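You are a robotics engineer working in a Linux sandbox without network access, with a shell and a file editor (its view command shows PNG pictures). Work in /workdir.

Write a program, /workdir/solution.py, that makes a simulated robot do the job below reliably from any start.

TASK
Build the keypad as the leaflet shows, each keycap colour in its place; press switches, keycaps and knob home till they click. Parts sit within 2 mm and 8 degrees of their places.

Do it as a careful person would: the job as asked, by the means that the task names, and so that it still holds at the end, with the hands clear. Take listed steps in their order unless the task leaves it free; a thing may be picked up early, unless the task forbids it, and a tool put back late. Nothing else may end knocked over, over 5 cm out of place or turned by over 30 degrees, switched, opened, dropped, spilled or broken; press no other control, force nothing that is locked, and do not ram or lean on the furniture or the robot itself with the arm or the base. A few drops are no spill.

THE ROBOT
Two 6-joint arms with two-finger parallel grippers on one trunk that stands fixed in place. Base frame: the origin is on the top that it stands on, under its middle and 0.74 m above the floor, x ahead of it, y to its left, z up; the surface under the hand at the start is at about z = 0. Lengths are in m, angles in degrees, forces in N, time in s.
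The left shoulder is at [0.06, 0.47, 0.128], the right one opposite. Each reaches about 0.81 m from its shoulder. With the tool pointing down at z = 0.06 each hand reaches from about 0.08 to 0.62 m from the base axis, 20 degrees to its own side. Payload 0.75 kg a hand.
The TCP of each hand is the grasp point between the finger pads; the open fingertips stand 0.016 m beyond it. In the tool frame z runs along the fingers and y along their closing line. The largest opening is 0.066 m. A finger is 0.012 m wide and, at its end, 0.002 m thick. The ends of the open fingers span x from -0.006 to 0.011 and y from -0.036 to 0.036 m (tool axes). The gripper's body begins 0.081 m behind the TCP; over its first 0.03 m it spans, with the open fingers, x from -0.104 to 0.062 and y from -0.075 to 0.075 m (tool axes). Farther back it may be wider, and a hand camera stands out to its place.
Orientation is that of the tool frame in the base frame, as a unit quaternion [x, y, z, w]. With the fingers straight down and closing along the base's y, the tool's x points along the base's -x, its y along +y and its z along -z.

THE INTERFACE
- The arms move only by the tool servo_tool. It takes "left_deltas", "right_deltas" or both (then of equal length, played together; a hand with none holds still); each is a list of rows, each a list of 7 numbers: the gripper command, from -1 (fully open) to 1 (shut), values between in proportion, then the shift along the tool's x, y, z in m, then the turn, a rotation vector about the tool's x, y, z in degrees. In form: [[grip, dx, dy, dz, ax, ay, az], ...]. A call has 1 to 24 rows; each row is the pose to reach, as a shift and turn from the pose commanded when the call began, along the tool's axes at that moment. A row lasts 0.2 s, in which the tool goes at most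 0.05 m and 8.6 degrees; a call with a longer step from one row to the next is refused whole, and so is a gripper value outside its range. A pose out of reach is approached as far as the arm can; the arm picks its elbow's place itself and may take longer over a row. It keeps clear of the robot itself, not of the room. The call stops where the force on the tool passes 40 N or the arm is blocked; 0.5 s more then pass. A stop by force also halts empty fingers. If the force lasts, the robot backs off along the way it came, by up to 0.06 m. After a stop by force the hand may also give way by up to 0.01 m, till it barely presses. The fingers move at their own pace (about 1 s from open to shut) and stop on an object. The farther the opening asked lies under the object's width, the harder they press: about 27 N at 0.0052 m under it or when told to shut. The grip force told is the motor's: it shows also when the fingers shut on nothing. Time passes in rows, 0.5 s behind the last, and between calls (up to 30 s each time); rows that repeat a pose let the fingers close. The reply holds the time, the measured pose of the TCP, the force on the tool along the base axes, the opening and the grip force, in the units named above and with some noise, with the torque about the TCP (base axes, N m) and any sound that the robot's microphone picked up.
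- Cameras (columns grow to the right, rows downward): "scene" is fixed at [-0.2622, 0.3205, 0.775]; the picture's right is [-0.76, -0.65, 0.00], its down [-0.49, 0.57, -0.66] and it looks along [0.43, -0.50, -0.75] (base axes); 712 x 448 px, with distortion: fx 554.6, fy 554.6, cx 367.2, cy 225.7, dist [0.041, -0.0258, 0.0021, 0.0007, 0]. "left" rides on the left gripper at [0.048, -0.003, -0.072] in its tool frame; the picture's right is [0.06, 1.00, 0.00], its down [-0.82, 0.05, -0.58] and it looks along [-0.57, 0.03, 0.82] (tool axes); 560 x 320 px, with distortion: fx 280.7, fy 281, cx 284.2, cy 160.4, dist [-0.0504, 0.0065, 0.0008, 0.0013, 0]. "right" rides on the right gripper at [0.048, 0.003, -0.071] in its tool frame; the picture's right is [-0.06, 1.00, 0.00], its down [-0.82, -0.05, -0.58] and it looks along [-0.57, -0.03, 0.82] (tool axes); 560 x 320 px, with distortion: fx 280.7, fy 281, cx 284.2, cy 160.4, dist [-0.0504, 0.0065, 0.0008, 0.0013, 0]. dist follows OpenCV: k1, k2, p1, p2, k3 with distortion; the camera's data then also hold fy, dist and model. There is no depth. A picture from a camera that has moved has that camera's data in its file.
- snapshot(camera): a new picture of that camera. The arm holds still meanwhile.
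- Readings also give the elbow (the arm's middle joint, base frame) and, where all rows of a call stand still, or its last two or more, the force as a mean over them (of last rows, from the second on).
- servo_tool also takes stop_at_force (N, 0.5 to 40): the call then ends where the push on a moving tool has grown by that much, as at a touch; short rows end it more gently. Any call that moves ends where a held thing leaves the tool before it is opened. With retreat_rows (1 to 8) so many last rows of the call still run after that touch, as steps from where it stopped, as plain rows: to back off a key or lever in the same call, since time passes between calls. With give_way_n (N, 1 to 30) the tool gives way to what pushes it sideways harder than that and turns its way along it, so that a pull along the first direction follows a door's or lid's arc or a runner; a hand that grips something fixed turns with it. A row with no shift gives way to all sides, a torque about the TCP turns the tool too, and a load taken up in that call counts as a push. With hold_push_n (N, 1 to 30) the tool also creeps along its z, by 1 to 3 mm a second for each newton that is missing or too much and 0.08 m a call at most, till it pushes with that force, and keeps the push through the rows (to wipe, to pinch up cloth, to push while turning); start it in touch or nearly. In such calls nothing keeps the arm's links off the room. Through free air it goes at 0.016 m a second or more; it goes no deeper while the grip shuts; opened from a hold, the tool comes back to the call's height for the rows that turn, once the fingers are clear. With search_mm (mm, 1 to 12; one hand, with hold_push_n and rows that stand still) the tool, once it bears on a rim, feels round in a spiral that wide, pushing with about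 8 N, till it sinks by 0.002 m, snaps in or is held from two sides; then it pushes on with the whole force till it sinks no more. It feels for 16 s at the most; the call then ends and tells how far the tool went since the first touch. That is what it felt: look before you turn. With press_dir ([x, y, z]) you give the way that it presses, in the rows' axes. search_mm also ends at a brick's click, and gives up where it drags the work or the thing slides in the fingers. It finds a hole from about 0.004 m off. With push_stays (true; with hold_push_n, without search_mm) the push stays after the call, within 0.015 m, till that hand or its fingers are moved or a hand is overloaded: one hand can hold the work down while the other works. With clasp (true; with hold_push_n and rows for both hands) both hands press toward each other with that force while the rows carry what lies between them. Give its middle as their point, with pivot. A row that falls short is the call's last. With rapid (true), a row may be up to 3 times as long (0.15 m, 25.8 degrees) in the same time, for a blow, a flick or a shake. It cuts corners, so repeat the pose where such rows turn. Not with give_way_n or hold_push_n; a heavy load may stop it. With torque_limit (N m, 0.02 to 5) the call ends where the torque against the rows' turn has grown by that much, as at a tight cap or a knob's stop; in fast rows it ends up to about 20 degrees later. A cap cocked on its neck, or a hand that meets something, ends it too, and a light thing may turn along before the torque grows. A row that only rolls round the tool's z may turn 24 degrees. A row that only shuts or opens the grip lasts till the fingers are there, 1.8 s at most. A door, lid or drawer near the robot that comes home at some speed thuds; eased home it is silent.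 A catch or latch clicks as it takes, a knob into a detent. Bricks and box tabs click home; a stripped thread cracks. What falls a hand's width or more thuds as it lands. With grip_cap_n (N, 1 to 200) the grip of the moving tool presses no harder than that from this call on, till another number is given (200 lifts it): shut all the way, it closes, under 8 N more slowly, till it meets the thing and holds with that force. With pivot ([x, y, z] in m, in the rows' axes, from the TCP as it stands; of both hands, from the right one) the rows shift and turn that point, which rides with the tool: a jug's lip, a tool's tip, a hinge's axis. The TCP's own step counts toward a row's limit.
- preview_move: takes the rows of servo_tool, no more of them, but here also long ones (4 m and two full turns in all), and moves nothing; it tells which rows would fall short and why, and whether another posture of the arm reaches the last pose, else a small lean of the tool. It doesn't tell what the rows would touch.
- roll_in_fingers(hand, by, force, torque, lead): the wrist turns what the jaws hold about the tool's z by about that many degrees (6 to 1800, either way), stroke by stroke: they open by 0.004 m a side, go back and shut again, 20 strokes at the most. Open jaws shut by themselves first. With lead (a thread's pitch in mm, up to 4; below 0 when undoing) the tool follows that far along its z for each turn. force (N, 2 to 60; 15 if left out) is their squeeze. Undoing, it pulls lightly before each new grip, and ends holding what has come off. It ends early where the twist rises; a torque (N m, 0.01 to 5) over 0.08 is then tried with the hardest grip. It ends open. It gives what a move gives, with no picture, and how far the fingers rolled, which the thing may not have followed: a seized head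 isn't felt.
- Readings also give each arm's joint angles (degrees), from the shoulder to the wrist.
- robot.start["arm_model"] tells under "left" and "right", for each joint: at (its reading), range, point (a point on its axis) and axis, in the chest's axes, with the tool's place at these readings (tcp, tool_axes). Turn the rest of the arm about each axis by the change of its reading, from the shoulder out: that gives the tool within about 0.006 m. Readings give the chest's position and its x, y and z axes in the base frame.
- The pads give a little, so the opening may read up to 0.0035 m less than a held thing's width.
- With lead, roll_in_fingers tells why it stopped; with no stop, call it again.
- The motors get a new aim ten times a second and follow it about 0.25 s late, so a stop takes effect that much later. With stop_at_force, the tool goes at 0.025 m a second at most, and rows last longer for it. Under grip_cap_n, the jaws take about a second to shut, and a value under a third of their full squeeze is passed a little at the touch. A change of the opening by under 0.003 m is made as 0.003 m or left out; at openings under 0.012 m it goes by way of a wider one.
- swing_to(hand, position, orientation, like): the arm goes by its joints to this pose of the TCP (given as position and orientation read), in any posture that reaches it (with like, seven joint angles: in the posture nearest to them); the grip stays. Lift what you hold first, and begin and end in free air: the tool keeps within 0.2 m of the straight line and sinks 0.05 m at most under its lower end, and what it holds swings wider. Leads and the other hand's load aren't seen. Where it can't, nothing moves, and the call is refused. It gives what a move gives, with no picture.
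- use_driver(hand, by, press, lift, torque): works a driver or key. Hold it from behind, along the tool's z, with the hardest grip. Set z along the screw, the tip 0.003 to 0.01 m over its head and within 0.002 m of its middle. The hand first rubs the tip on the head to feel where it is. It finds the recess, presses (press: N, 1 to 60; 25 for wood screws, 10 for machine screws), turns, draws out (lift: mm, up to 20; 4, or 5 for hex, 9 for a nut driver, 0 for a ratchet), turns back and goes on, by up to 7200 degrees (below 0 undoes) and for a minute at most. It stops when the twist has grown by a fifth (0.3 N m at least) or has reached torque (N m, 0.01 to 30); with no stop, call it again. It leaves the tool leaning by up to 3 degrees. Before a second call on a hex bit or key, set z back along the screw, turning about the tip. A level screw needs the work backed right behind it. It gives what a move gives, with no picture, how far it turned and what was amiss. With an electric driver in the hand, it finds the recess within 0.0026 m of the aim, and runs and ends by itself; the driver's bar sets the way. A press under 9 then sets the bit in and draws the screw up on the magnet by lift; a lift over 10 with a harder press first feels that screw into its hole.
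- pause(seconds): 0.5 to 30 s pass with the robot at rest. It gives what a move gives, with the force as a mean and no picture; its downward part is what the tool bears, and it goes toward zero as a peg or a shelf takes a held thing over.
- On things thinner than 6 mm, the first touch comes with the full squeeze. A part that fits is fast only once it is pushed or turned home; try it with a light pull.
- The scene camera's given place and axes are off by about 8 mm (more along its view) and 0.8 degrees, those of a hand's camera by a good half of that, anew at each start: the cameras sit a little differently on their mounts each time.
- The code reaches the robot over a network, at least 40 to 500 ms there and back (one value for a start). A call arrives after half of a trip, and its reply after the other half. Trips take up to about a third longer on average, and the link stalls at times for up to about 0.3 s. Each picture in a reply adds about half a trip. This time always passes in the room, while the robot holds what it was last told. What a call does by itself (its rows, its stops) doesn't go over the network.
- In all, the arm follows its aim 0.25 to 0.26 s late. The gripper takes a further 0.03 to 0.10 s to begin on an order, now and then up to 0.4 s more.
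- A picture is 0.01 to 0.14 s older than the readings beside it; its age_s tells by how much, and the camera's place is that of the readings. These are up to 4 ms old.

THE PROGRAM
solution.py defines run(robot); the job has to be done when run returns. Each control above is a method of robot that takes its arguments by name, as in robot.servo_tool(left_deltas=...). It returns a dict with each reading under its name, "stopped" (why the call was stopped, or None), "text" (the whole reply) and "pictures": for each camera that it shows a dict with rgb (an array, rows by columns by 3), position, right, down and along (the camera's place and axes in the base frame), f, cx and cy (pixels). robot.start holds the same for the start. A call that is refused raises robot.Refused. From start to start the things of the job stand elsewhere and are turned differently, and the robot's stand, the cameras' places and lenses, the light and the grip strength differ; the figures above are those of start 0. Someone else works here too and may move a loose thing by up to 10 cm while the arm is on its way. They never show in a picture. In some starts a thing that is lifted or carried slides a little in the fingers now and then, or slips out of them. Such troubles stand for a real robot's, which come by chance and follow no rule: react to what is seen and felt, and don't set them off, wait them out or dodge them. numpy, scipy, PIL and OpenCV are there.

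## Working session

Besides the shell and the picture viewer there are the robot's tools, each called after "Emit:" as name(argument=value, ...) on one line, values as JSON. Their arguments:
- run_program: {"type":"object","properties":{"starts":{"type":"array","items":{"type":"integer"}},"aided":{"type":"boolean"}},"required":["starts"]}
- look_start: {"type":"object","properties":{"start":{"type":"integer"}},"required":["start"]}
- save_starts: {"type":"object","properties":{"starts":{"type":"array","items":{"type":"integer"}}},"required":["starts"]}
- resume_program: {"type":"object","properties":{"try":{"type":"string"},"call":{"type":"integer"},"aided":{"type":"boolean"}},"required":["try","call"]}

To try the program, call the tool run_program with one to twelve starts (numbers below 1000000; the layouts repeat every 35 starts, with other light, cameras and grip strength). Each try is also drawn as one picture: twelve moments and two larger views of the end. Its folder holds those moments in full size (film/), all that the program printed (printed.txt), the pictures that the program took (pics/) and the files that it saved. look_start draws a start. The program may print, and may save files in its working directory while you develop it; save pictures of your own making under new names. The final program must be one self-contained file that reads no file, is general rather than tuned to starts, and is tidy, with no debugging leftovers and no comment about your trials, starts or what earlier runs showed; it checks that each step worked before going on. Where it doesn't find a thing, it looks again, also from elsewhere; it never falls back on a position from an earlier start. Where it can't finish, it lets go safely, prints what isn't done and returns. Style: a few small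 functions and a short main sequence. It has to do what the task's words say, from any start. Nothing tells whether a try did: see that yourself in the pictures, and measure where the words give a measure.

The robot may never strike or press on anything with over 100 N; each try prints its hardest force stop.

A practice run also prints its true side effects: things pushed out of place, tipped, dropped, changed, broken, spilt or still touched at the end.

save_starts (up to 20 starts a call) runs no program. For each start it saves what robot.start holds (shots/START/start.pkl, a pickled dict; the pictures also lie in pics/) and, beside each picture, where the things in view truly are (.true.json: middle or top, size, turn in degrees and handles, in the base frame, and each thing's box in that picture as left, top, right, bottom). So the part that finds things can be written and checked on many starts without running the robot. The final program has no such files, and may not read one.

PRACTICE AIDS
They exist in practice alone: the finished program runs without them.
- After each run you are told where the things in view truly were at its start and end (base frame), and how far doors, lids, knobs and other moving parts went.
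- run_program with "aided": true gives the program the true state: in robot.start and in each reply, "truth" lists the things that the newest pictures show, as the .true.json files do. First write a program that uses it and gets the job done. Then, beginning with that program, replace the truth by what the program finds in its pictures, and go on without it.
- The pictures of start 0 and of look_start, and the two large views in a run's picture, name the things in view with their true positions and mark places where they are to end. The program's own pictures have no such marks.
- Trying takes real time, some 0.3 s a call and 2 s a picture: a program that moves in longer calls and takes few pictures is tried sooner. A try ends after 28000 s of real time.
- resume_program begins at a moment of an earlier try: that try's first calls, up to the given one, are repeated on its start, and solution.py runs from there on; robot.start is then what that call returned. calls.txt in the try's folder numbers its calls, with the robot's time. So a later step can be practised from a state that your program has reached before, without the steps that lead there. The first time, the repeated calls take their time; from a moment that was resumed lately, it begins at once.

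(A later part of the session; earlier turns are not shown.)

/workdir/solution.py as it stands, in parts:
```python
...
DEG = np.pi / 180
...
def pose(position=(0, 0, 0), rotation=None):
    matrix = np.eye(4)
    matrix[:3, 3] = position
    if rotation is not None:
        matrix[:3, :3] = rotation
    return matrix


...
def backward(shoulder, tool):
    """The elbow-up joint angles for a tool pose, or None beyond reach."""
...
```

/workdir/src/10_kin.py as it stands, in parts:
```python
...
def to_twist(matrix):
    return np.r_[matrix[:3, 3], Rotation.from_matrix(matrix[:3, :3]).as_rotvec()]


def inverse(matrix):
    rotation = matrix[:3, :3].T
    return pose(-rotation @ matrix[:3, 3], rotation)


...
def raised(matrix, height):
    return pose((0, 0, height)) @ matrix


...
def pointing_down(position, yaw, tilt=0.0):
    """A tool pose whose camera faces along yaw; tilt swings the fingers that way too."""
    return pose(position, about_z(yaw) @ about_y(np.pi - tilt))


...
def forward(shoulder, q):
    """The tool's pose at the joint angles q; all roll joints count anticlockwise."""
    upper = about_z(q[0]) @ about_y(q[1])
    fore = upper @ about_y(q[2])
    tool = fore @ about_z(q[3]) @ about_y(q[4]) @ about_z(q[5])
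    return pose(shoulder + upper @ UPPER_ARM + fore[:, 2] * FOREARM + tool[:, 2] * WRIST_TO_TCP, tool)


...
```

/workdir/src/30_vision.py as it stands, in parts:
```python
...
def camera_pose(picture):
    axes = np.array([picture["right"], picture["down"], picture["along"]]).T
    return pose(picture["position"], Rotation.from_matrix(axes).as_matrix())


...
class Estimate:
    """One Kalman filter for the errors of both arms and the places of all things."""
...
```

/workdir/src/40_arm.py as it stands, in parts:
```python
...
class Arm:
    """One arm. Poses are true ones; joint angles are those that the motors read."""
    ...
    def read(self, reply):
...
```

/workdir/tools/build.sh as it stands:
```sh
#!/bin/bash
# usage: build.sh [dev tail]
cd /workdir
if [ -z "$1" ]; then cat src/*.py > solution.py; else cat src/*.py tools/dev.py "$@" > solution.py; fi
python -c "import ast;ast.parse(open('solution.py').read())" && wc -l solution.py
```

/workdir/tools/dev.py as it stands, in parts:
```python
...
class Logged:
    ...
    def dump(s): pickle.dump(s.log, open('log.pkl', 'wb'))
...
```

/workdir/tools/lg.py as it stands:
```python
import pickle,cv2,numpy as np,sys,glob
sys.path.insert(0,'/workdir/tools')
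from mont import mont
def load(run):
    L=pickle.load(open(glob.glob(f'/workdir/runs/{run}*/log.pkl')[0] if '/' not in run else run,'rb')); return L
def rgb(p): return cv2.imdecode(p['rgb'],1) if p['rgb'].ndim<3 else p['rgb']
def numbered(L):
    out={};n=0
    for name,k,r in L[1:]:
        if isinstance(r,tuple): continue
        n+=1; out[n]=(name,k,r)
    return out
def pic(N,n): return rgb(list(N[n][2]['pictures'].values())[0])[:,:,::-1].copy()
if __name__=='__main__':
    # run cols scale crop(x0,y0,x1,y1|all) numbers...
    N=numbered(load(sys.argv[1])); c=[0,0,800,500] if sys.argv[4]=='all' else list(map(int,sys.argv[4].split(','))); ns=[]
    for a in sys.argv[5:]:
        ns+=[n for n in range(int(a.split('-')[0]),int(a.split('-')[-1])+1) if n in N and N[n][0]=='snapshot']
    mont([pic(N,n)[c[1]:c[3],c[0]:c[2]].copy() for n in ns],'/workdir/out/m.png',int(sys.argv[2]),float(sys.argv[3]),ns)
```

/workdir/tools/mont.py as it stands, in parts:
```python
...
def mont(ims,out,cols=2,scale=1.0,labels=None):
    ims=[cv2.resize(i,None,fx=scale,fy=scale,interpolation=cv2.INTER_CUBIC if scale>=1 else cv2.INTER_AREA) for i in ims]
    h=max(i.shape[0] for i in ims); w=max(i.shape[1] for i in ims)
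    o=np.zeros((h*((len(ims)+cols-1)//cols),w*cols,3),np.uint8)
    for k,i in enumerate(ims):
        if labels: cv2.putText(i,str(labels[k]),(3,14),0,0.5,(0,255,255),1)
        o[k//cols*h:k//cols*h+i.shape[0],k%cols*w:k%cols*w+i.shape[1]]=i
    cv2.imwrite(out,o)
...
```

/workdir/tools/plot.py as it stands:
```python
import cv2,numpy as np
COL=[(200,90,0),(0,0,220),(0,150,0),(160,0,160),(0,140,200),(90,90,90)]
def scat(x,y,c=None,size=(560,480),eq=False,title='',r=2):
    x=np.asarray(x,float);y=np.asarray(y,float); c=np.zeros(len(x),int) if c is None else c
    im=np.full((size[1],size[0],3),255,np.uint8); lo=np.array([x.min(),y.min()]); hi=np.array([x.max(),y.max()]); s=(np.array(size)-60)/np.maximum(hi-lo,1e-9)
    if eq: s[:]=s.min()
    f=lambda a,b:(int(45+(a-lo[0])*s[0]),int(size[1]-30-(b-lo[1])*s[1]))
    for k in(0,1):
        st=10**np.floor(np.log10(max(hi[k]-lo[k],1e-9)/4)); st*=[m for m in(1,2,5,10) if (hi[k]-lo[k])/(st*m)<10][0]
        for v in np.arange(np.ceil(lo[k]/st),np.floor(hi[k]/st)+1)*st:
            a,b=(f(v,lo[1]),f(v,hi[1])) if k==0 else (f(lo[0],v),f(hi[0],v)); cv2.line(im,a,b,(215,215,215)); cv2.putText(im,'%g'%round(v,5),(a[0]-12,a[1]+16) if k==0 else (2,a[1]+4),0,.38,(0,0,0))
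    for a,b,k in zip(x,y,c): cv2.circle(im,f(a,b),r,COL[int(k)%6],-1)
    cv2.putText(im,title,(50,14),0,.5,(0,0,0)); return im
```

```bash
cd /workdir && python - <<'E'
import sys; sys.path.insert(0,'tools')
from lags import *
N=numbered(load('011_start11'))
print(N[37][2]['text']); print({k:v for k,v in N[38][2]['pictures']['right'].items() if k!='rgb'}); print(N[38][2]['text'])
print(N[39][2]['text'])
for n in range(25,62):
    r=N[n][2]
    if N[n][0]!='snapshot':
        S=np.array([.06,-.47,.128]); q=backward(S,pose(r['right_position'],Rotation.from_quat(r['right_orientation']).as_matrix()))
        print(n,r['time_s'],q/DEG,r['right_joint angles'],r['right_elbow'])
E
cat tools/fric.py; sed -n 1,60p runs/009_start11/solution.py | tail -30
```

```text
time_s: 58.2
left_position: [0.3608, 0.4699, 0.2439]
left_orientation: [-0.001, 1.0, 0.0, -0.01]
left_wrist_force: [1.9, 0.1, 0.0]
left_torque: [-0.02, -0.01, 0.01]
left_gripper_width: 0.066
left_finger_force: 0.1
left_joint angles: [0.0, -10.2, 0.0, 98.4, 0.0, 93.1, 0.1]
left_elbow: [0.0649, 0.4701, 0.434]
right_position: [0.359, 0.0215, 0.0452]
right_orientation: [-0.678, 0.734, 0.006, 0.026]
right_wrist_force: [13.9, 24.3, -0.5]
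right_torque: [-0.27, 0.33, 0.03]
right_gripper_width: 0.0145
right_finger_force: 33.2
right_joint angles: [58.7, 49.4, 0.0, 46.9, -0.2, 80.6, -26.8]
right_elbow: [0.1981, -0.2419, 0.2781]
right joints allow a turn about the tool's z of: [200.0, -140.0]
chest position: [0.0001, 0.0, 0.1279]
chest axes: [[1.0, 0.0, 0.0], [0.0, 1.0, 0.0], [0.0, 0.0, 1.0]]
{'position': array([ 0.35, -0.03,  0.12]), 'right': array([-0.99,  0.14, -0.02]), 'down': array([ 0.09,  0.78,  0.61]), 'along': array([ 0.10,  0.60, -0.79]), 'f': 280.7, 'cx': 284.2, 'cy': 160.4, 'fy': 281.0, 'dist': array([-0.05,  0.01,  0.00,  0.00,  0.00]), 'model': 'radial', 'age_s': 0.038}
taken
time_s: 70.6
left_position: [0.3607, 0.47, 0.2441]
left_orientation: [-0.001, 1.0, 0.0, -0.009]
left_wrist_force: [2.8, 0.0, 2.0]
left_mean force: [1.69, -0.06, 0.05]
left_torque: [-0.03, 0.25, 0.05]
left_gripper_width: 0.066
left_finger_force: 0.1
left_joint angles: [0.0, -10.3, 0.0, 98.4, 0.0, 93.1, 0.1]
left_elbow: [0.0649, 0.4701, 0.434]
right_position: [0.3594, 0.0215, 0.0368]
right_orientation: [-0.677, 0.734, 0.011, 0.055]
right_wrist_force: [-2.6, -3.9, 0.9]
right_mean force: [-0.28, -0.01, 11.05]
right_torque: [0.26, -0.12, -0.02]
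right_gripper_width: 0.0145
right_finger_force: 32.7
right_joint angles: [58.9, 46.5, 0.0, 54.3, -0.6, 72.9, -26.4]
right_elbow: [0.194, -0.2487, 0.2911]
right joints allow a turn about the tool's z of: [200.0, -140.0]
the right tool went since the first touch: [-0.0006, -0.001, -0.0042]
chest position: [0.0001, 0.0, 0.1279]
chest axes: [[1.0, 0.0, 0.0001], [0.0, 1.0, 0.0], [-0.0001, 0.0, 1.0]]
stopped in row 4 (right hand): it sank and bears again, or is held from two sides; the commanded pose is now the measured one
26 44.5 [  70.69    0.85  122.36    1.15   54.77   34.88] [70.7, 0.9, 0.0, 122.3, 1.1, 54.8, 34.9] [0.081, -0.4088, 0.4269]
28 46.6 [  71.20    3.37  125.51    1.12   49.19   35.79] [71.2, 3.4, 0.0, 125.5, 1.1, 49.3, 35.7] [0.0848, -0.397, 0.424]
30 48.5 [  71.62    5.26  126.27    0.82   46.49   35.65] [71.7, 5.3, 0.0, 126.2, 0.8, 46.6, 35.7] [0.0869, -0.387, 0.421]
31 49.6 [  71.67    5.33  126.24    0.73   46.54   35.43] [71.7, 5.3, 0.0, 126.2, 0.8, 46.6, 35.4] [0.0869, -0.387, 0.421]
33 54.3 [ 58.63  50.53  41.51  -0.04  86.54 -27.07] [58.6, 50.5, 0.0, 41.5, 0.0, 86.6, -27.1] [0.2001, -0.2402, 0.2731]
35 56.4 [ 58.71  49.40  46.11  -0.02  81.87 -27.15] [58.7, 49.5, 0.0, 46.0, -0.1, 82.0, -27.2] [0.1981, -0.2419, 0.2781]
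37 58.2 [ 58.74  49.39  46.99  -0.16  80.56 -26.69] [58.7, 49.4, 0.0, 46.9, -0.2, 80.6, -26.8] [0.1981, -0.2419, 0.2781]
39 70.6 [ 58.84  46.47  54.32  -0.57  72.81 -26.40] [58.9, 46.5, 0.0, 54.3, -0.6, 72.9, -26.4] [0.194, -0.2487, 0.2911]
41 88.9 [ 58.42  44.69  57.80   0.69  68.28 -27.47] [58.4, 44.7, 0.0, 57.8, 0.7, 68.3, -27.6] [0.1929, -0.254, 0.2991]
43 90.5 [ 58.06  44.53  58.06   0.51  68.09 -26.73] [58.0, 44.6, 0.0, 57.9, 0.5, 68.3, -26.8] [0.1939, -0.255, 0.3001]
44 92.2 [ 57.00  44.38  55.11  -0.42  73.98 -27.64] [57.0, 44.5, 0.0, 55.0, -0.4, 74.1, -27.7] [0.1981, -0.2581, 0.3]
45 93.1 [ 57.95  43.21  54.85   0.30  73.16 -26.84] [58.0, 43.3, 0.0, 54.8, 0.3, 73.2, -26.9] [0.1918, -0.2593, 0.3059]
48 96.7 [ 74.52  49.44  43.08   1.38  85.18 -18.24] [74.5, 49.5, 0.0, 43.0, 1.3, 85.3, -18.3] [0.131, -0.213, 0.2771]
50 98.8 [ 74.55  50.03  47.86   1.10  80.23 -18.70] [74.6, 50.1, 0.0, 47.8, 1.0, 80.3, -18.7] [0.131, -0.211, 0.275]
52 100.8 [ 74.68  50.98  48.04   0.99  78.90 -18.65] [74.7, 51.0, 0.0, 48.0, 1.0, 79.0, -18.7] [0.132, -0.2089, 0.2708]
53 102.1 [ 74.67  51.28  47.86   1.15  79.09 -18.61] [74.7, 51.2, 0.0, 48.1, 1.1, 78.9, -18.7] [0.132, -0.209, 0.2701]
55 105.6 [ 57.94  45.26  50.95   0.34  82.40 -27.81] [57.9, 45.3, 0.0, 50.8, 0.4, 82.5, -27.9] [0.195, -0.2541, 0.2971]
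57 107.7 [ 57.95  44.45  54.21  -0.32  78.46 -27.38] [57.9, 44.4, 0.0, 54.3, -0.3, 78.3, -27.4] [0.1942, -0.256, 0.3011]
59 109.7 [ 57.92  45.52  55.07  -0.11  77.30 -27.12] [57.9, 45.6, 0.0, 55.0, -0.1, 77.4, -27.2] [0.196, -0.2531, 0.2958]
61 119.9 [ 57.75  45.83  55.52  -0.08  76.18 -27.45] [57.7, 45.8, 0.0, 55.6, 0.0, 76.1, -27.6] [0.1971, -0.2528, 0.295]
import pickle,numpy as np,sys
exec(open('src/10_kin.py').read())
sys.path.insert(0,'tools')
from plot import scat; from mont import mont
from scipy.optimize import least_squares
np.set_printoptions(suppress=True,linewidth=200,precision=2)
S=np.array([.06,-.47,.128])
def q_of(r): return backward(S,pose(r['right_position'],Rotation.from_quat(r['right_orientation']).as_matrix()))/DEG
ims=[]
for run in('009_start3','009_start11'):
  for log in pickle.load(open(f'runs/{run}/fric.pkl','rb')):
    c=log[0][0][-1]/DEG; rec=[]; pq=q_of(log[0][1]); pt=log[0][1]['time_s']
    for Q,r in log[1:]:
        q=q_of(r); d=np.zeros(6) if Q is None else Q[-1]/DEG-c; c=c+d
        rec.append((Q is None,0 if Q is None else len(Q),r['time_s']-pt,d,pq-(c-d),q-c,q-pq)); pq=q; pt=r['time_s']
    if len(ims)<12:
      for j in(0,1,2,4):
        ims.append(scat([x[4][j]-x[3][j] for x in rec],[x[5][j] for x in rec],[int(x[0])*(1+(x[2]>2.5)) for x in rec],title=f'{run} j{j+1}: e before vs after',size=(420,330)))
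print([(x[1],round(x[2],1)) for x in rec[:12]])
mont(ims,'out/m.png',4)

def flat(x, y, yaw, z=0.0):
    """The pose of something that stands level."""
    return pose((x, y, z), about_z(yaw))


def from_twist(twist):
    return pose(twist[:3], Rotation.from_rotvec(twist[3:]).as_matrix())


def to_twist(matrix):
    return np.r_[matrix[:3, 3], Rotation.from_matrix(matrix[:3, :3]).as_rotvec()]


def inverse(matrix):
    rotation = matrix[:3, :3].T
    return pose(-rotation @ matrix[:3, 3], rotation)


def apply(matrix, points):
    return np.asarray(points) @ matrix[:3, :3].T + matrix[:3, 3]


def raised(matrix, height):
    return pose((0, 0, height)) @ matrix


def heading(matrix):
    return np.arctan2(matrix[1, 0], matrix[0, 0])
```

```bash
cd /workdir && cat > tools/noise.py <<'E'
import sys; sys.path.insert(0,'tools')
from lags import *
exec(open('src/20_shapes.py').read()); exec(open('src/30_vision.py').read()); exec(open('src/40_arm.py').read())
np.set_printoptions(precision=3)
class R: pass
for run in ('011_start11','011_start34','010_start10'):
    L=load(run); N=numbered(L); rb=R(); rb.start=L[0][2]; arm=Arm(rb,'right',Estimate()); S=arm.shoulder
    A=[];B=[];C=[];D=[]
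    for n in N:
        if N[n][0]=='servo_tool' and n+1 in N and 'right' in N[n+1][2]['pictures']:
            r=N[n][2]; j=np.delete(r['right_joint angles'],2)*DEG; T=pose(r['right_position'],Rotation.from_quat(r['right_orientation']).as_matrix())
            Ts=camera_pose(N[n+1][2]['pictures']['right'])@inverse(arm.given_mount)
            A.append((backward(S,T)-j)/DEG); B.append((backward(S,Ts)-j)/DEG); sc=[1e3]*3+[57.3]*3
            C.append(to_twist(inverse(forward(S,j))@T)*sc); D.append(to_twist(inverse(T)@Ts)*sc)
    for t,x in (('pose-joints',A),('snap-joints',B),('twist joints->pose',C),('twist pose->snap',D)): print(run,t,np.median(x,0),1.48*np.median(np.abs(x-np.median(x,0)),0))
np.set_printoptions(precision=7); print({k:v for k,v in N[38][2]['pictures']['right'].items() if k!='rgb'})
E
python tools/noise.py
```

```text
011_start11 pose-joints [-0.003 -0.027  0.022  0.016 -0.046  0.034] [ 0.038  0.066  0.078  0.057  0.086  0.074]
011_start11 snap-joints [ 0.068  0.055 -0.103  0.053  0.065  0.110] [ 0.042  0.066  0.109  0.051  0.077  0.041]
011_start11 twist joints->pose [-0.059  0.030 -0.081 -0.028 -0.040  0.048] [ 0.260  0.238  0.318  0.053  0.078  0.059]
011_start11 twist pose->snap [-0.456  0.604  0.078 -0.038  0.039  0.004] [ 0.279  0.205  0.150  0.057  0.052  0.056]
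011_start34 pose-joints [ 0.010 -0.020  0.001  0.001 -0.022  0.055] [ 0.040  0.046  0.057  0.069  0.072  0.064]
011_start34 snap-joints [-0.080 -0.128  0.191  0.010 -0.063 -0.005] [ 0.063  0.040  0.052  0.046  0.053  0.087]
011_start34 twist joints->pose [-0.088 -0.012 -0.114 -0.001 -0.053  0.042] [ 0.281  0.260  0.311  0.054  0.054  0.062]
011_start34 twist pose->snap [ 1.010  0.116  0.044 -0.010  0.027  0.039] [ 0.288  0.308  0.133  0.053  0.043  0.053]
010_start10 pose-joints [ 0.003 -0.003 -0.004 -0.042 -0.023  0.072] [ 0.034  0.044  0.067  0.069  0.085  0.070]
010_start10 snap-joints [-0.020 -0.037  0.059 -0.021 -0.045  0.051] [ 0.045  0.035  0.050  0.052  0.049  0.048]
010_start10 twist joints->pose [-0.108 -0.048 -0.135  0.010 -0.043  0.042] [ 0.259  0.251  0.259  0.072  0.059  0.065]
010_start10 twist pose->snap [ 0.160 -0.210  0.034 -0.030  0.002 -0.003] [ 0.201  0.257  0.170  0.059  0.049  0.056]Traceback (most recent call last):
  File "/workdir/tools/noise.py", line 16, in <module>
    np.set_printoptions(precision=7); print({k:v for k,v in N[38][2]['pictures']['right'].items() if k!='rgb'})
                                                            ~~~~~~~~~~~~~~~~~~~~^^^^^^^^^
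KeyError: 'right'
```

```bash
cd /workdir && tail -32 runs/009_start11/solution.py; cat > tools/fric3.py <<'E'
import pickle,numpy as np,sys
exec(open('src/10_kin.py').read())
sys.path.insert(0,'tools')
from plot import scat; from mont import mont
np.set_printoptions(suppress=True,linewidth=200,precision=2)
S=np.array([.06,-.47,.128])
def jac(q):
    b=inverse(forward(S,q)); return np.array([to_twist(b@forward(S,q+d)) for d in np.eye(6)*1e-6]).T/1e-6
def q_of(r):
    j=np.delete(r['right_joint angles'],2)*DEG; T=pose(r['right_position'],Rotation.from_quat(r['right_orientation']).as_matrix())
    w=1/np.array([1e-4]*3+[.06*DEG]*3); J=jac(j)*w[:,None]
    return (j+np.linalg.solve(J.T@J+np.eye(6)/(.033*DEG)**2,J.T@(w*to_twist(inverse(forward(S,j))@T))))/DEG
if __name__=='__main__':
  ims=[]
  for run in('009_start3','009_start11'):
    for log in pickle.load(open(f'runs/{run}/fric.pkl','rb'))[:2]:
      c=log[0][0][-1]/DEG; rec=[]; pq=q_of(log[0][1]); pt=log[0][1]['time_s']
      for Q,r in log[1:]:
        q=q_of(r); d=np.zeros(6) if Q is None else Q[-1]/DEG-c; c=c+d
        rec.append((Q is None,0 if Q is None else len(Q),r['time_s']-pt,d,pq-(c-d),q-c,q-pq)); pq=q; pt=r['time_s']
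      for j in(0,1,2,3,4):
        ims.append(scat([x[6][j] for x in rec],[x[5][j] for x in rec],[min(x[1],3) for x in rec],title=f'{run} j{j+1}: moved vs lag',size=(380,300)))
  mont(ims,'out/m.png',5)
E
python tools/fric3.py
```

```text
    upper, span = np.linalg.norm(UPPER_ARM), np.linalg.norm(wrist)
    if not 0.03 < span < upper + FOREARM:
        return None
    lean = np.arccos(wrist[2] / span)
    first = lean - np.arccos((upper ** 2 + span ** 2 - FOREARM ** 2) / (2 * upper * span))
    second = lean + np.arccos((FOREARM ** 2 + span ** 2 - upper ** 2) / (2 * FOREARM * span))
    swing, lift = np.arctan2(wrist[1], wrist[0]), first - np.arctan2(UPPER_ARM[0], UPPER_ARM[2])
    rest = (about_z(swing) @ about_y(second)).T @ tool[:3, :3]
    return np.array([swing, lift, second - lift, np.arctan2(rest[1, 2], rest[0, 2]),
                     np.arccos(np.clip(rest[2, 2], -1, 1)), np.arctan2(rest[2, 1], -rest[2, 0])])
import pickle
def run(robot):
    S=np.array([.06,-.47,.128]); rng=np.random.default_rng(1); out=[]
    robot.swing_to(hand='left',position=[.36,.47,.25],orientation=[0,1,0,0])
    for p,yaw in(((.28,-.25,.09),.8),((.27,.0,.09),-.4),((.28,-.42,.09),1.)):
        t=pointing_down(p,yaw); c=backward(S,t); c0=c.copy(); log=[]
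        r=robot.swing_to(hand='right',position=t[:3,3].tolist(),orientation=Rotation.from_matrix(t[:3,:3]).as_quat().tolist())
        log.append((np.array([c]),r))
        for i in range(70):
            if i%4==3:
                log.append((None,robot.pause(seconds=float(rng.choice([1,3]))))); continue
            d=rng.choice([-1,1],6)*rng.choice([0,.2,.5,1,2,3],6)*np.array([.5,1,1,1,1,1])*DEG
            d=np.where(np.abs(c+d-c0)>3.5*DEG,-d,d); n=int(rng.choice([1,3,6])); h=int(rng.choice([0,0,2]))
            Q=np.vstack([np.linspace(c,c+d,n+1)[1:]]+[c+d]*h); rows=[]
            for q in Q:
                w=to_twist(inverse(forward(S,c))@forward(S,q)); rows.append([-1.,*w[:3].tolist(),*np.degrees(w[3:]).tolist()])
            if n==1 and np.linalg.norm(rows[0][1:4])>.045: continue
            try: r=robot.servo_tool(right_deltas=rows)
            except robot.Refused: continue
            c=c+d; log.append((Q,r))
        out.append(log)
    pickle.dump(out,open('fric.pkl','wb'))
```

View /workdir/out/m.png

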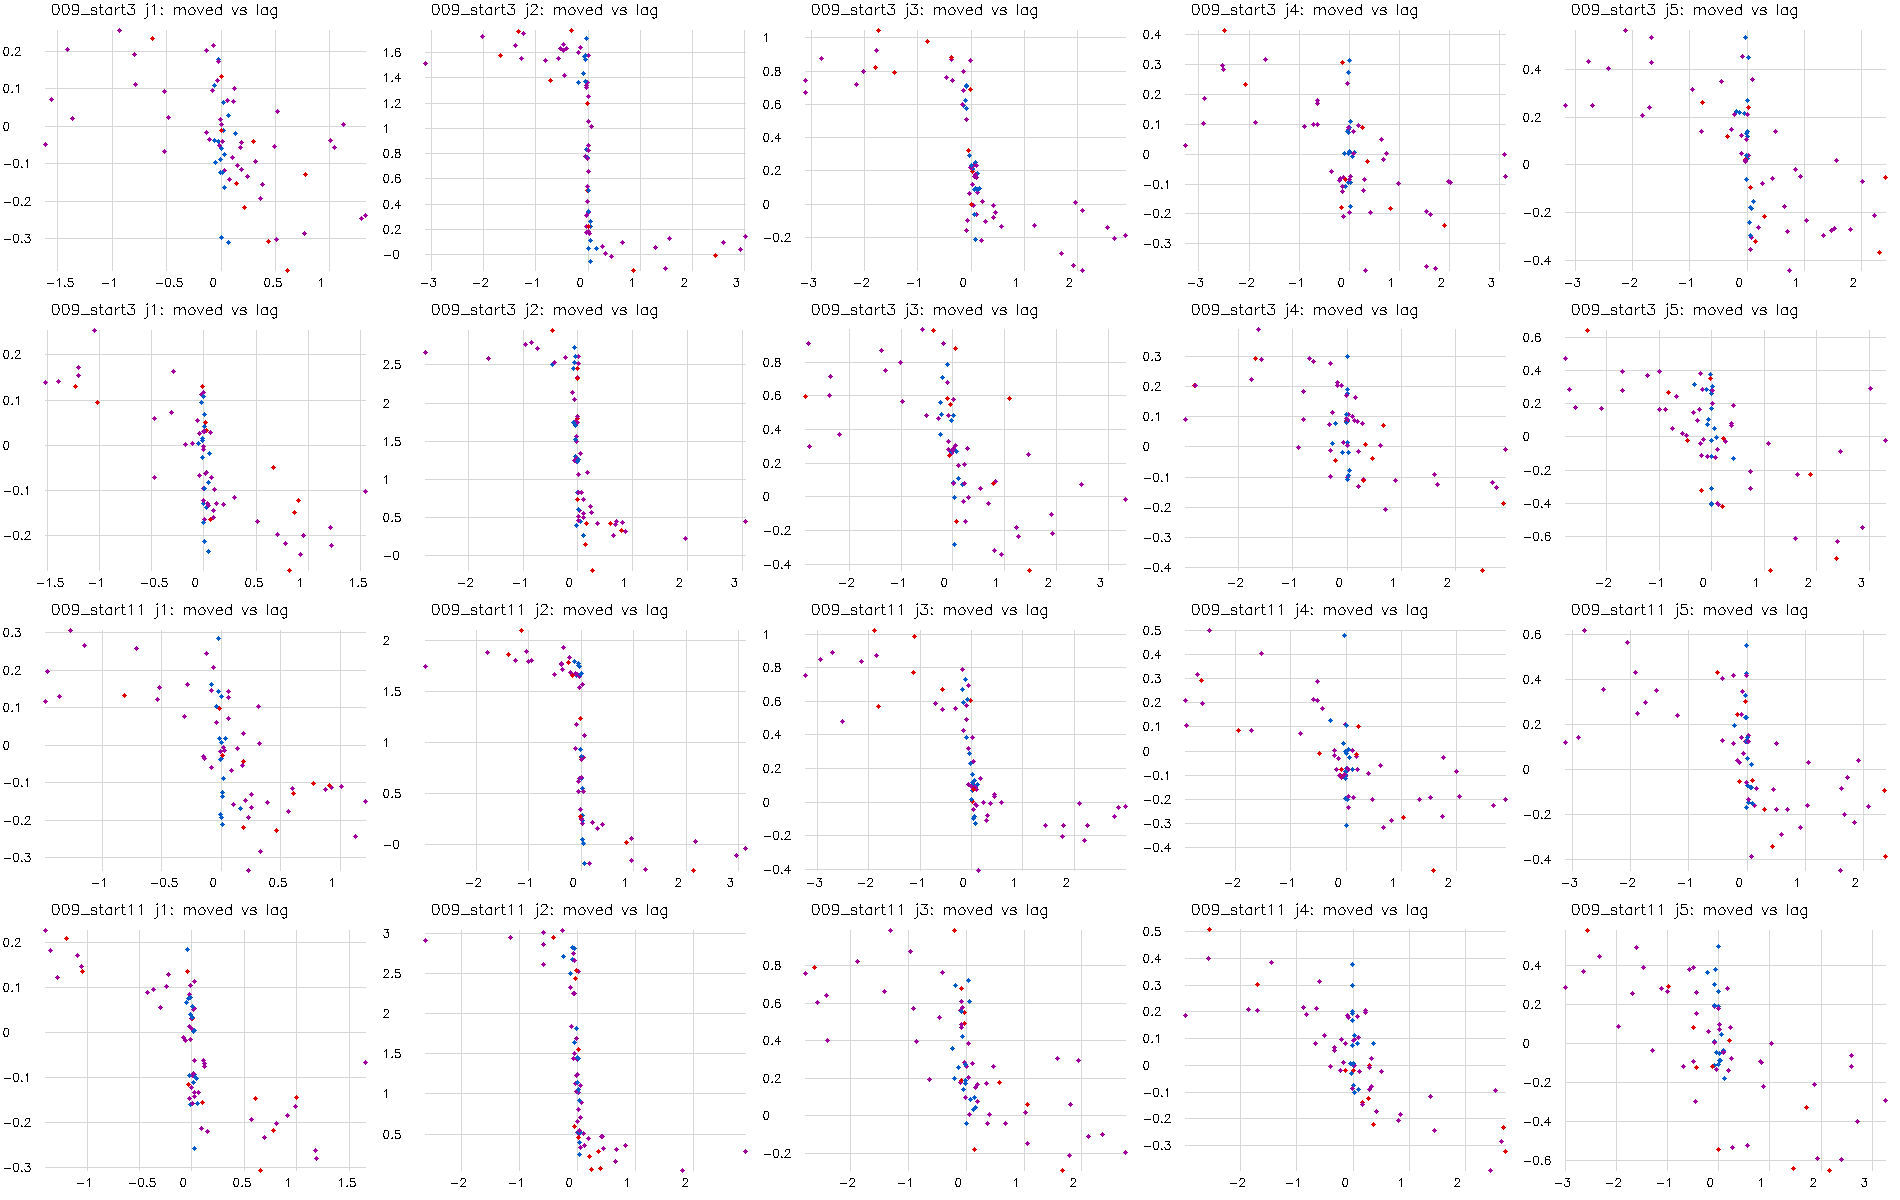

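```bash
cd /workdir && cat > tools/x3.py <<'E'
def run(robot):
    S=np.array([.06,-.47,.128]); out=[]
    robot.swing_to(hand='left',position=[.36,.47,.25],orientation=[0,1,0,0])
    t=pointing_down((.28,-.1,.07),.5); c=backward(S,t)
    r=robot.swing_to(hand='right',position=t[:3,3].tolist(),orientation=Rotation.from_matrix(t[:3,:3]).as_quat().tolist())
    def go(Q,tag):
        nonlocal c
        rows=[]
        for q in Q:
            w=to_twist(inverse(forward(S,c))@forward(S,q)); rows.append([-1.,*w[:3].tolist(),*np.degrees(w[3:]).tolist()])
        r=robot.servo_tool(right_deltas=rows); c=Q[-1]; out.append((tag,np.array(Q),r))
    for j in (0,4):
        for sg in (1,-1):
            for i in range(20): go([c+sg*.05*DEG*np.eye(6)[j]],'j%d'%j)
    for sg in (1,-1,1):
        for i in range(14): go([c+sg*.1*DEG*np.array([1,0,0,1,1,1])],'all')
    for sg in (-1,):
        for i in range(40): go([backward(S,raised(forward(S,c),sg*.0007))],'z')
    pickle.dump(out,open('fric.pkl','wb'))
E
tools/build.sh tools/x3.py
```

```text
715 solution.py
```

Emit:
run_program(starts=[11,34])

```text
start 11: the program ran to its end; ended at 151 s after 164 calls; force stops 0; side effects: none; picture: runs/012_start11/film.png
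truly, at the start (base frame, m): keypad case middle [0.337, -0.03, 0.016], turned -98.0 degrees; key switch middle [0.161, -0.176, 0.008], turned -149.0 degrees; red keycap middle [0.234, -0.158, 0.005], turned 59.0 degrees; key switch middle [0.247, 0.139, 0.008], turned 72.0 degrees; yellow keycap middle [0.386, -0.203, 0.005], turned 138.0 degrees; key switch middle [0.215, 0.072, 0.008], turned 88.0 degrees; green keycap middle [0.18, -0.375, 0.005], turned -17.0 degrees; key switch middle [0.385, 0.123, 0.008], turned -78.0 degrees; blue keycap middle [0.174, -0.083, 0.005], turned 141.0 degrees; key switch middle [0.175, 0.07, 0.008], turned -137.0 degrees; white keycap middle [0.188, -0.219, 0.005], turned 62.0 degrees; key switch middle [0.249, 0.055, 0.008], turned -10.0 degrees; purple keycap middle [0.238, -0.338, 0.005], turned 160.0 degrees; volume knob middle [0.333, -0.281, 0.008], turned 2.0 degrees; brass thumb nut middle [0.395, 0.27, 0.007], turned -90.0 degrees; black sleeve middle [0.338, 0.28, 0.01], turned 90.0 degrees
truly, at the end (base frame, m): keypad case middle [0.337, -0.03, 0.016], turned -98.0 degrees; key switch middle [0.161, -0.176, 0.008], turned -149.0 degrees; red keycap middle [0.234, -0.158, 0.005], turned 59.0 degrees; key switch middle [0.247, 0.139, 0.008], turned 72.0 degrees; yellow keycap middle [0.386, -0.203, 0.005], turned 138.0 degrees; key switch middle [0.215, 0.072, 0.008], turned 88.0 degrees; green keycap middle [0.18, -0.375, 0.005], turned -17.0 degrees; key switch middle [0.385, 0.123, 0.008], turned -78.0 degrees; blue keycap middle [0.174, -0.083, 0.005], turned 141.0 degrees; key switch middle [0.175, 0.07, 0.008], turned -137.0 degrees; white keycap middle [0.188, -0.219, 0.005], turned 62.0 degrees;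 key switch middle [0.249, 0.055, 0.008], turned -10.0 degrees; purple keycap middle [0.238, -0.338, 0.005], turned 160.0 degrees; volume knob middle [0.333, -0.281, 0.008], turned 2.0 degrees; clock leaflet middle [0.567, 0.51, 0.133], turned -90.0 degrees; black sleeve middle [0.338, 0.335, 0.01], turned 90.0 degrees

start 34: the program ran to its end; ended at 137 s after 164 calls; force stops 0; side effects: none; picture: runs/012_start34/film.png
truly, at the start (base frame, m): keypad case middle [0.328, -0.227, 0.016], turned -90.0 degrees; key switch middle [0.448, -0.06, 0.008], turned 18.0 degrees; red keycap middle [0.245, -0.34, 0.005], turned -75.0 degrees; key switch middle [0.249, -0.002, 0.008], turned 46.0 degrees; yellow keycap middle [0.171, -0.127, 0.005], turned -34.0 degrees; key switch middle [0.324, -0.02, 0.008], turned 29.0 degrees; green keycap middle [0.216, -0.172, 0.005], turned -169.0 degrees; key switch middle [0.463, -0.28, 0.008], turned 159.0 degrees; blue keycap middle [0.323, -0.33, 0.005], turned 101.0 degrees; key switch middle [0.425, -0.275, 0.008], turned -141.0 degrees; white keycap middle [0.348, -0.459, 0.005], turned 77.0 degrees; key switch middle [0.378, -0.083, 0.008], turned -92.0 degrees; purple keycap middle [0.194, -0.299, 0.005], turned 31.0 degrees; volume knob middle [0.325, -0.11, 0.008], turned -79.0 degrees; red power module middle [0.273, 0.16, 0.008], turned -96.0 degrees; blue timer module middle [0.333, 0.16, 0.006], turned -82.0 degrees
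truly, at the end (base frame, m): keypad case middle [0.328, -0.227, 0.016], turned -90.0 degrees; key switch middle [0.448, -0.06, 0.008], turned 18.0 degrees; red keycap middle [0.245, -0.34, 0.005], turned -75.0 degrees; key switch middle [0.249, -0.002, 0.008], turned 46.0 degrees; yellow keycap middle [0.171, -0.127, 0.005], turned -34.0 degrees; key switch middle [0.324, -0.02, 0.008], turned 29.0 degrees; green keycap middle [0.216, -0.172, 0.005], turned -169.0 degrees; key switch middle [0.463, -0.28, 0.008], turned 159.0 degrees; blue keycap middle [0.323, -0.33, 0.005], turned 101.0 degrees; key switch middle [0.425, -0.275, 0.008], turned -141.0 degrees; white keycap middle [0.348, -0.459, 0.005], turned 77.0 degrees; key switch middle [0.378, -0.083, 0.008], turned -92.0 degrees; purple keycap middle [0.194, -0.299, 0.005], turned 31.0 degrees; volume knob middle [0.325, -0.11, 0.008], turned -79.0 degrees; clock base middle [0.303, 0.41, 0.024], turned -90.0 degrees; red power module middle [0.273, 0.16, 0.008], turned -96.0 degrees
```

```bash
cd /workdir && cat > tools/fric4.py <<'E'
import sys; sys.path.insert(0,'tools')
from fric3 import *
ims=[]
for run in('012_start11','012_start34'):
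    L=pickle.load(open(f'runs/{run}/fric.pkl','rb'))
    C=np.array([Q[-1]/DEG for _,Q,r in L]); q=np.array([q_of(r) for _,Q,r in L]); n=np.arange(len(L))
    for j in (0,1,2,3,4): ims.append(scat(n,q[:,j]-C[:,j],[0]*len(n),title=f'{run} lag j{j+1}',size=(600,300)))
    P=np.array([r['right_position'] for _,Q,r in L])*1e3; PC=np.array([forward(S,Q[-1])[:3,3] for _,Q,r in L])*1e3
    ims.append(scat(np.r_[n,n,n],(P-PC-(P-PC).mean(0)).T.ravel(),np.repeat([0,1,2],len(n)),title='xyz lag',size=(600,300)))
mont(ims,'out/m.png',3)
E
python tools/fric4.py
```

```text
(no output)
```

View /workdir/out/m.png

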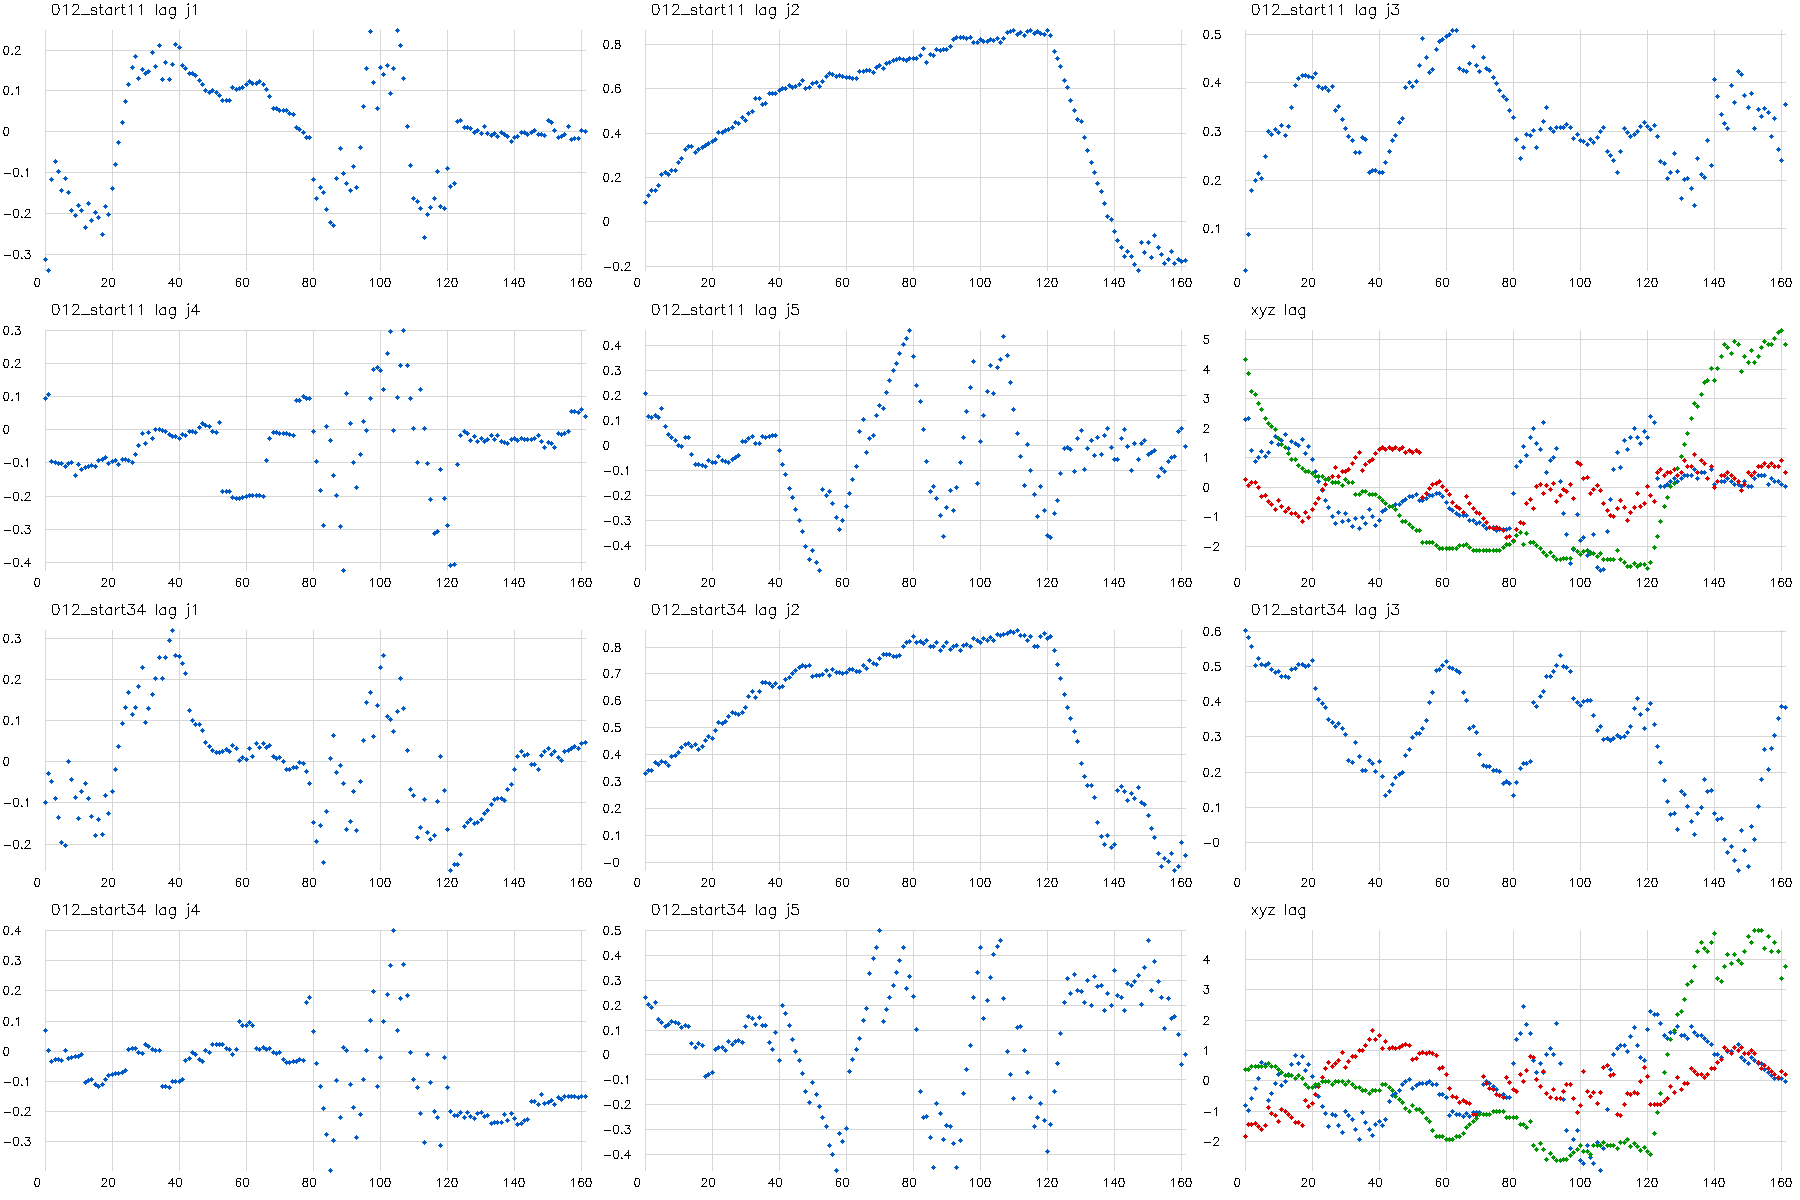

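```bash
cd /workdir && python - <<'E'
s=open('tools/x3.py').read()
s=s.replace("        rows=[]\n","        rows=[]; Q=[Q[0]+np.eye(6)[5]*2*DEG]+Q\n")
open('tools/x3.py','w').write(s)
s=open('tools/fric4.py').read()
s=s.replace("('012_start11','012_start34')","sys.argv[1:]")
open('tools/fric4.py','w').write(s)
E
tools/build.sh tools/x3.py
```

```text
715 solution.py
```

Emit:
run_program(starts=[11,34], aided=true)

```text
start 11: the program ran to its end; ended at 185 s after 164 calls; force stops 0; side effects: none; picture: runs/013_start11/film.png
truly, at the start (base frame, m): keypad case middle [0.337, -0.03, 0.016], turned -98.0 degrees; key switch middle [0.161, -0.176, 0.008], turned -149.0 degrees; red keycap middle [0.234, -0.158, 0.005], turned 59.0 degrees; key switch middle [0.247, 0.139, 0.008], turned 72.0 degrees; yellow keycap middle [0.386, -0.203, 0.005], turned 138.0 degrees; key switch middle [0.215, 0.072, 0.008], turned 88.0 degrees; green keycap middle [0.18, -0.375, 0.005], turned -17.0 degrees; key switch middle [0.385, 0.123, 0.008], turned -78.0 degrees; blue keycap middle [0.174, -0.083, 0.005], turned 141.0 degrees; key switch middle [0.175, 0.07, 0.008], turned -137.0 degrees; white keycap middle [0.188, -0.219, 0.005], turned 62.0 degrees; key switch middle [0.249, 0.055, 0.008], turned -10.0 degrees; purple keycap middle [0.238, -0.338, 0.005], turned 160.0 degrees; volume knob middle [0.333, -0.281, 0.008], turned 2.0 degrees; brass thumb nut middle [0.395, 0.27, 0.007], turned -90.0 degrees; black sleeve middle [0.338, 0.28, 0.01], turned 90.0 degrees
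truly, at the end (base frame, m): keypad case middle [0.337, -0.03, 0.016], turned -98.0 degrees; key switch middle [0.161, -0.176, 0.008], turned -149.0 degrees; red keycap middle [0.234, -0.158, 0.005], turned 59.0 degrees; key switch middle [0.247, 0.139, 0.008], turned 72.0 degrees; yellow keycap middle [0.386, -0.203, 0.005], turned 138.0 degrees; key switch middle [0.215, 0.072, 0.008], turned 88.0 degrees; green keycap middle [0.18, -0.375, 0.005], turned -17.0 degrees; key switch middle [0.385, 0.123, 0.008], turned -78.0 degrees; blue keycap middle [0.174, -0.083, 0.005], turned 141.0 degrees; key switch middle [0.175, 0.07, 0.008], turned -137.0 degrees; white keycap middle [0.188, -0.219, 0.005], turned 62.0 degrees; key switch middle [0.249, 0.055, 0.008], turned -10.0 degrees; purple keycap middle [0.238, -0.338, 0.005], turned 160.0 degrees; volume knob middle [0.333, -0.281, 0.008], turned 2.0 degrees; clock leaflet middle [0.567, 0.51, 0.133], turned -90.0 degrees; black sleeve middle [0.338, 0.335, 0.01], turned 90.0 degrees

start 34: the program ran to its end; ended at 171 s after 164 calls; force stops 0; side effects: none; picture: runs/013_start34/film.png
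truly, at the start (base frame, m): keypad case middle [0.328, -0.227, 0.016], turned -90.0 degrees; key switch middle [0.448, -0.06, 0.008], turned 18.0 degrees; red keycap middle [0.245, -0.34, 0.005], turned -75.0 degrees; key switch middle [0.249, -0.002, 0.008], turned 46.0 degrees; yellow keycap middle [0.171, -0.127, 0.005], turned -34.0 degrees; key switch middle [0.324, -0.02, 0.008], turned 29.0 degrees; green keycap middle [0.216, -0.172, 0.005], turned -169.0 degrees; key switch middle [0.463, -0.28, 0.008], turned 159.0 degrees; blue keycap middle [0.323, -0.33, 0.005], turned 101.0 degrees; key switch middle [0.425, -0.275, 0.008], turned -141.0 degrees; white keycap middle [0.348, -0.459, 0.005], turned 77.0 degrees; key switch middle [0.378, -0.083, 0.008], turned -92.0 degrees; purple keycap middle [0.194, -0.299, 0.005], turned 31.0 degrees; volume knob middle [0.325, -0.11, 0.008], turned -79.0 degrees; red power module middle [0.273, 0.16, 0.008], turned -96.0 degrees; blue timer module middle [0.333, 0.16, 0.006], turned -82.0 degrees
truly, at the end (base frame, m): keypad case middle [0.328, -0.227, 0.016], turned -90.0 degrees; key switch middle [0.448, -0.06, 0.008], turned 18.0 degrees; red keycap middle [0.245, -0.34, 0.005], turned -75.0 degrees; key switch middle [0.249, -0.002, 0.008], turned 46.0 degrees; yellow keycap middle [0.171, -0.127, 0.005], turned -34.0 degrees; key switch middle [0.324, -0.02, 0.008], turned 29.0 degrees; green keycap middle [0.216, -0.172, 0.005], turned -169.0 degrees; key switch middle [0.463, -0.28, 0.008], turned 159.0 degrees; blue keycap middle [0.323, -0.33, 0.005], turned 101.0 degrees; key switch middle [0.425, -0.275, 0.008], turned -141.0 degrees; white keycap middle [0.348, -0.459, 0.005], turned 77.0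 degrees; key switch middle [0.378, -0.083, 0.008], turned -92.0 degrees; purple keycap middle [0.194, -0.299, 0.005], turned 31.0 degrees; volume knob middle [0.325, -0.11, 0.008], turned -79.0 degrees; clock base middle [0.303, 0.41, 0.024], turned -90.0 degrees; red power module middle [0.273, 0.16, 0.008], turned -96.0 degrees
```

```bash
cd /workdir && python tools/fric4.py 013_start11 013_start34
```

```text
  File "/workdir/tools/fric4.py", line 4
    for run insys.argv[1:]:
            ^^^^^
SyntaxError: invalid syntax
```

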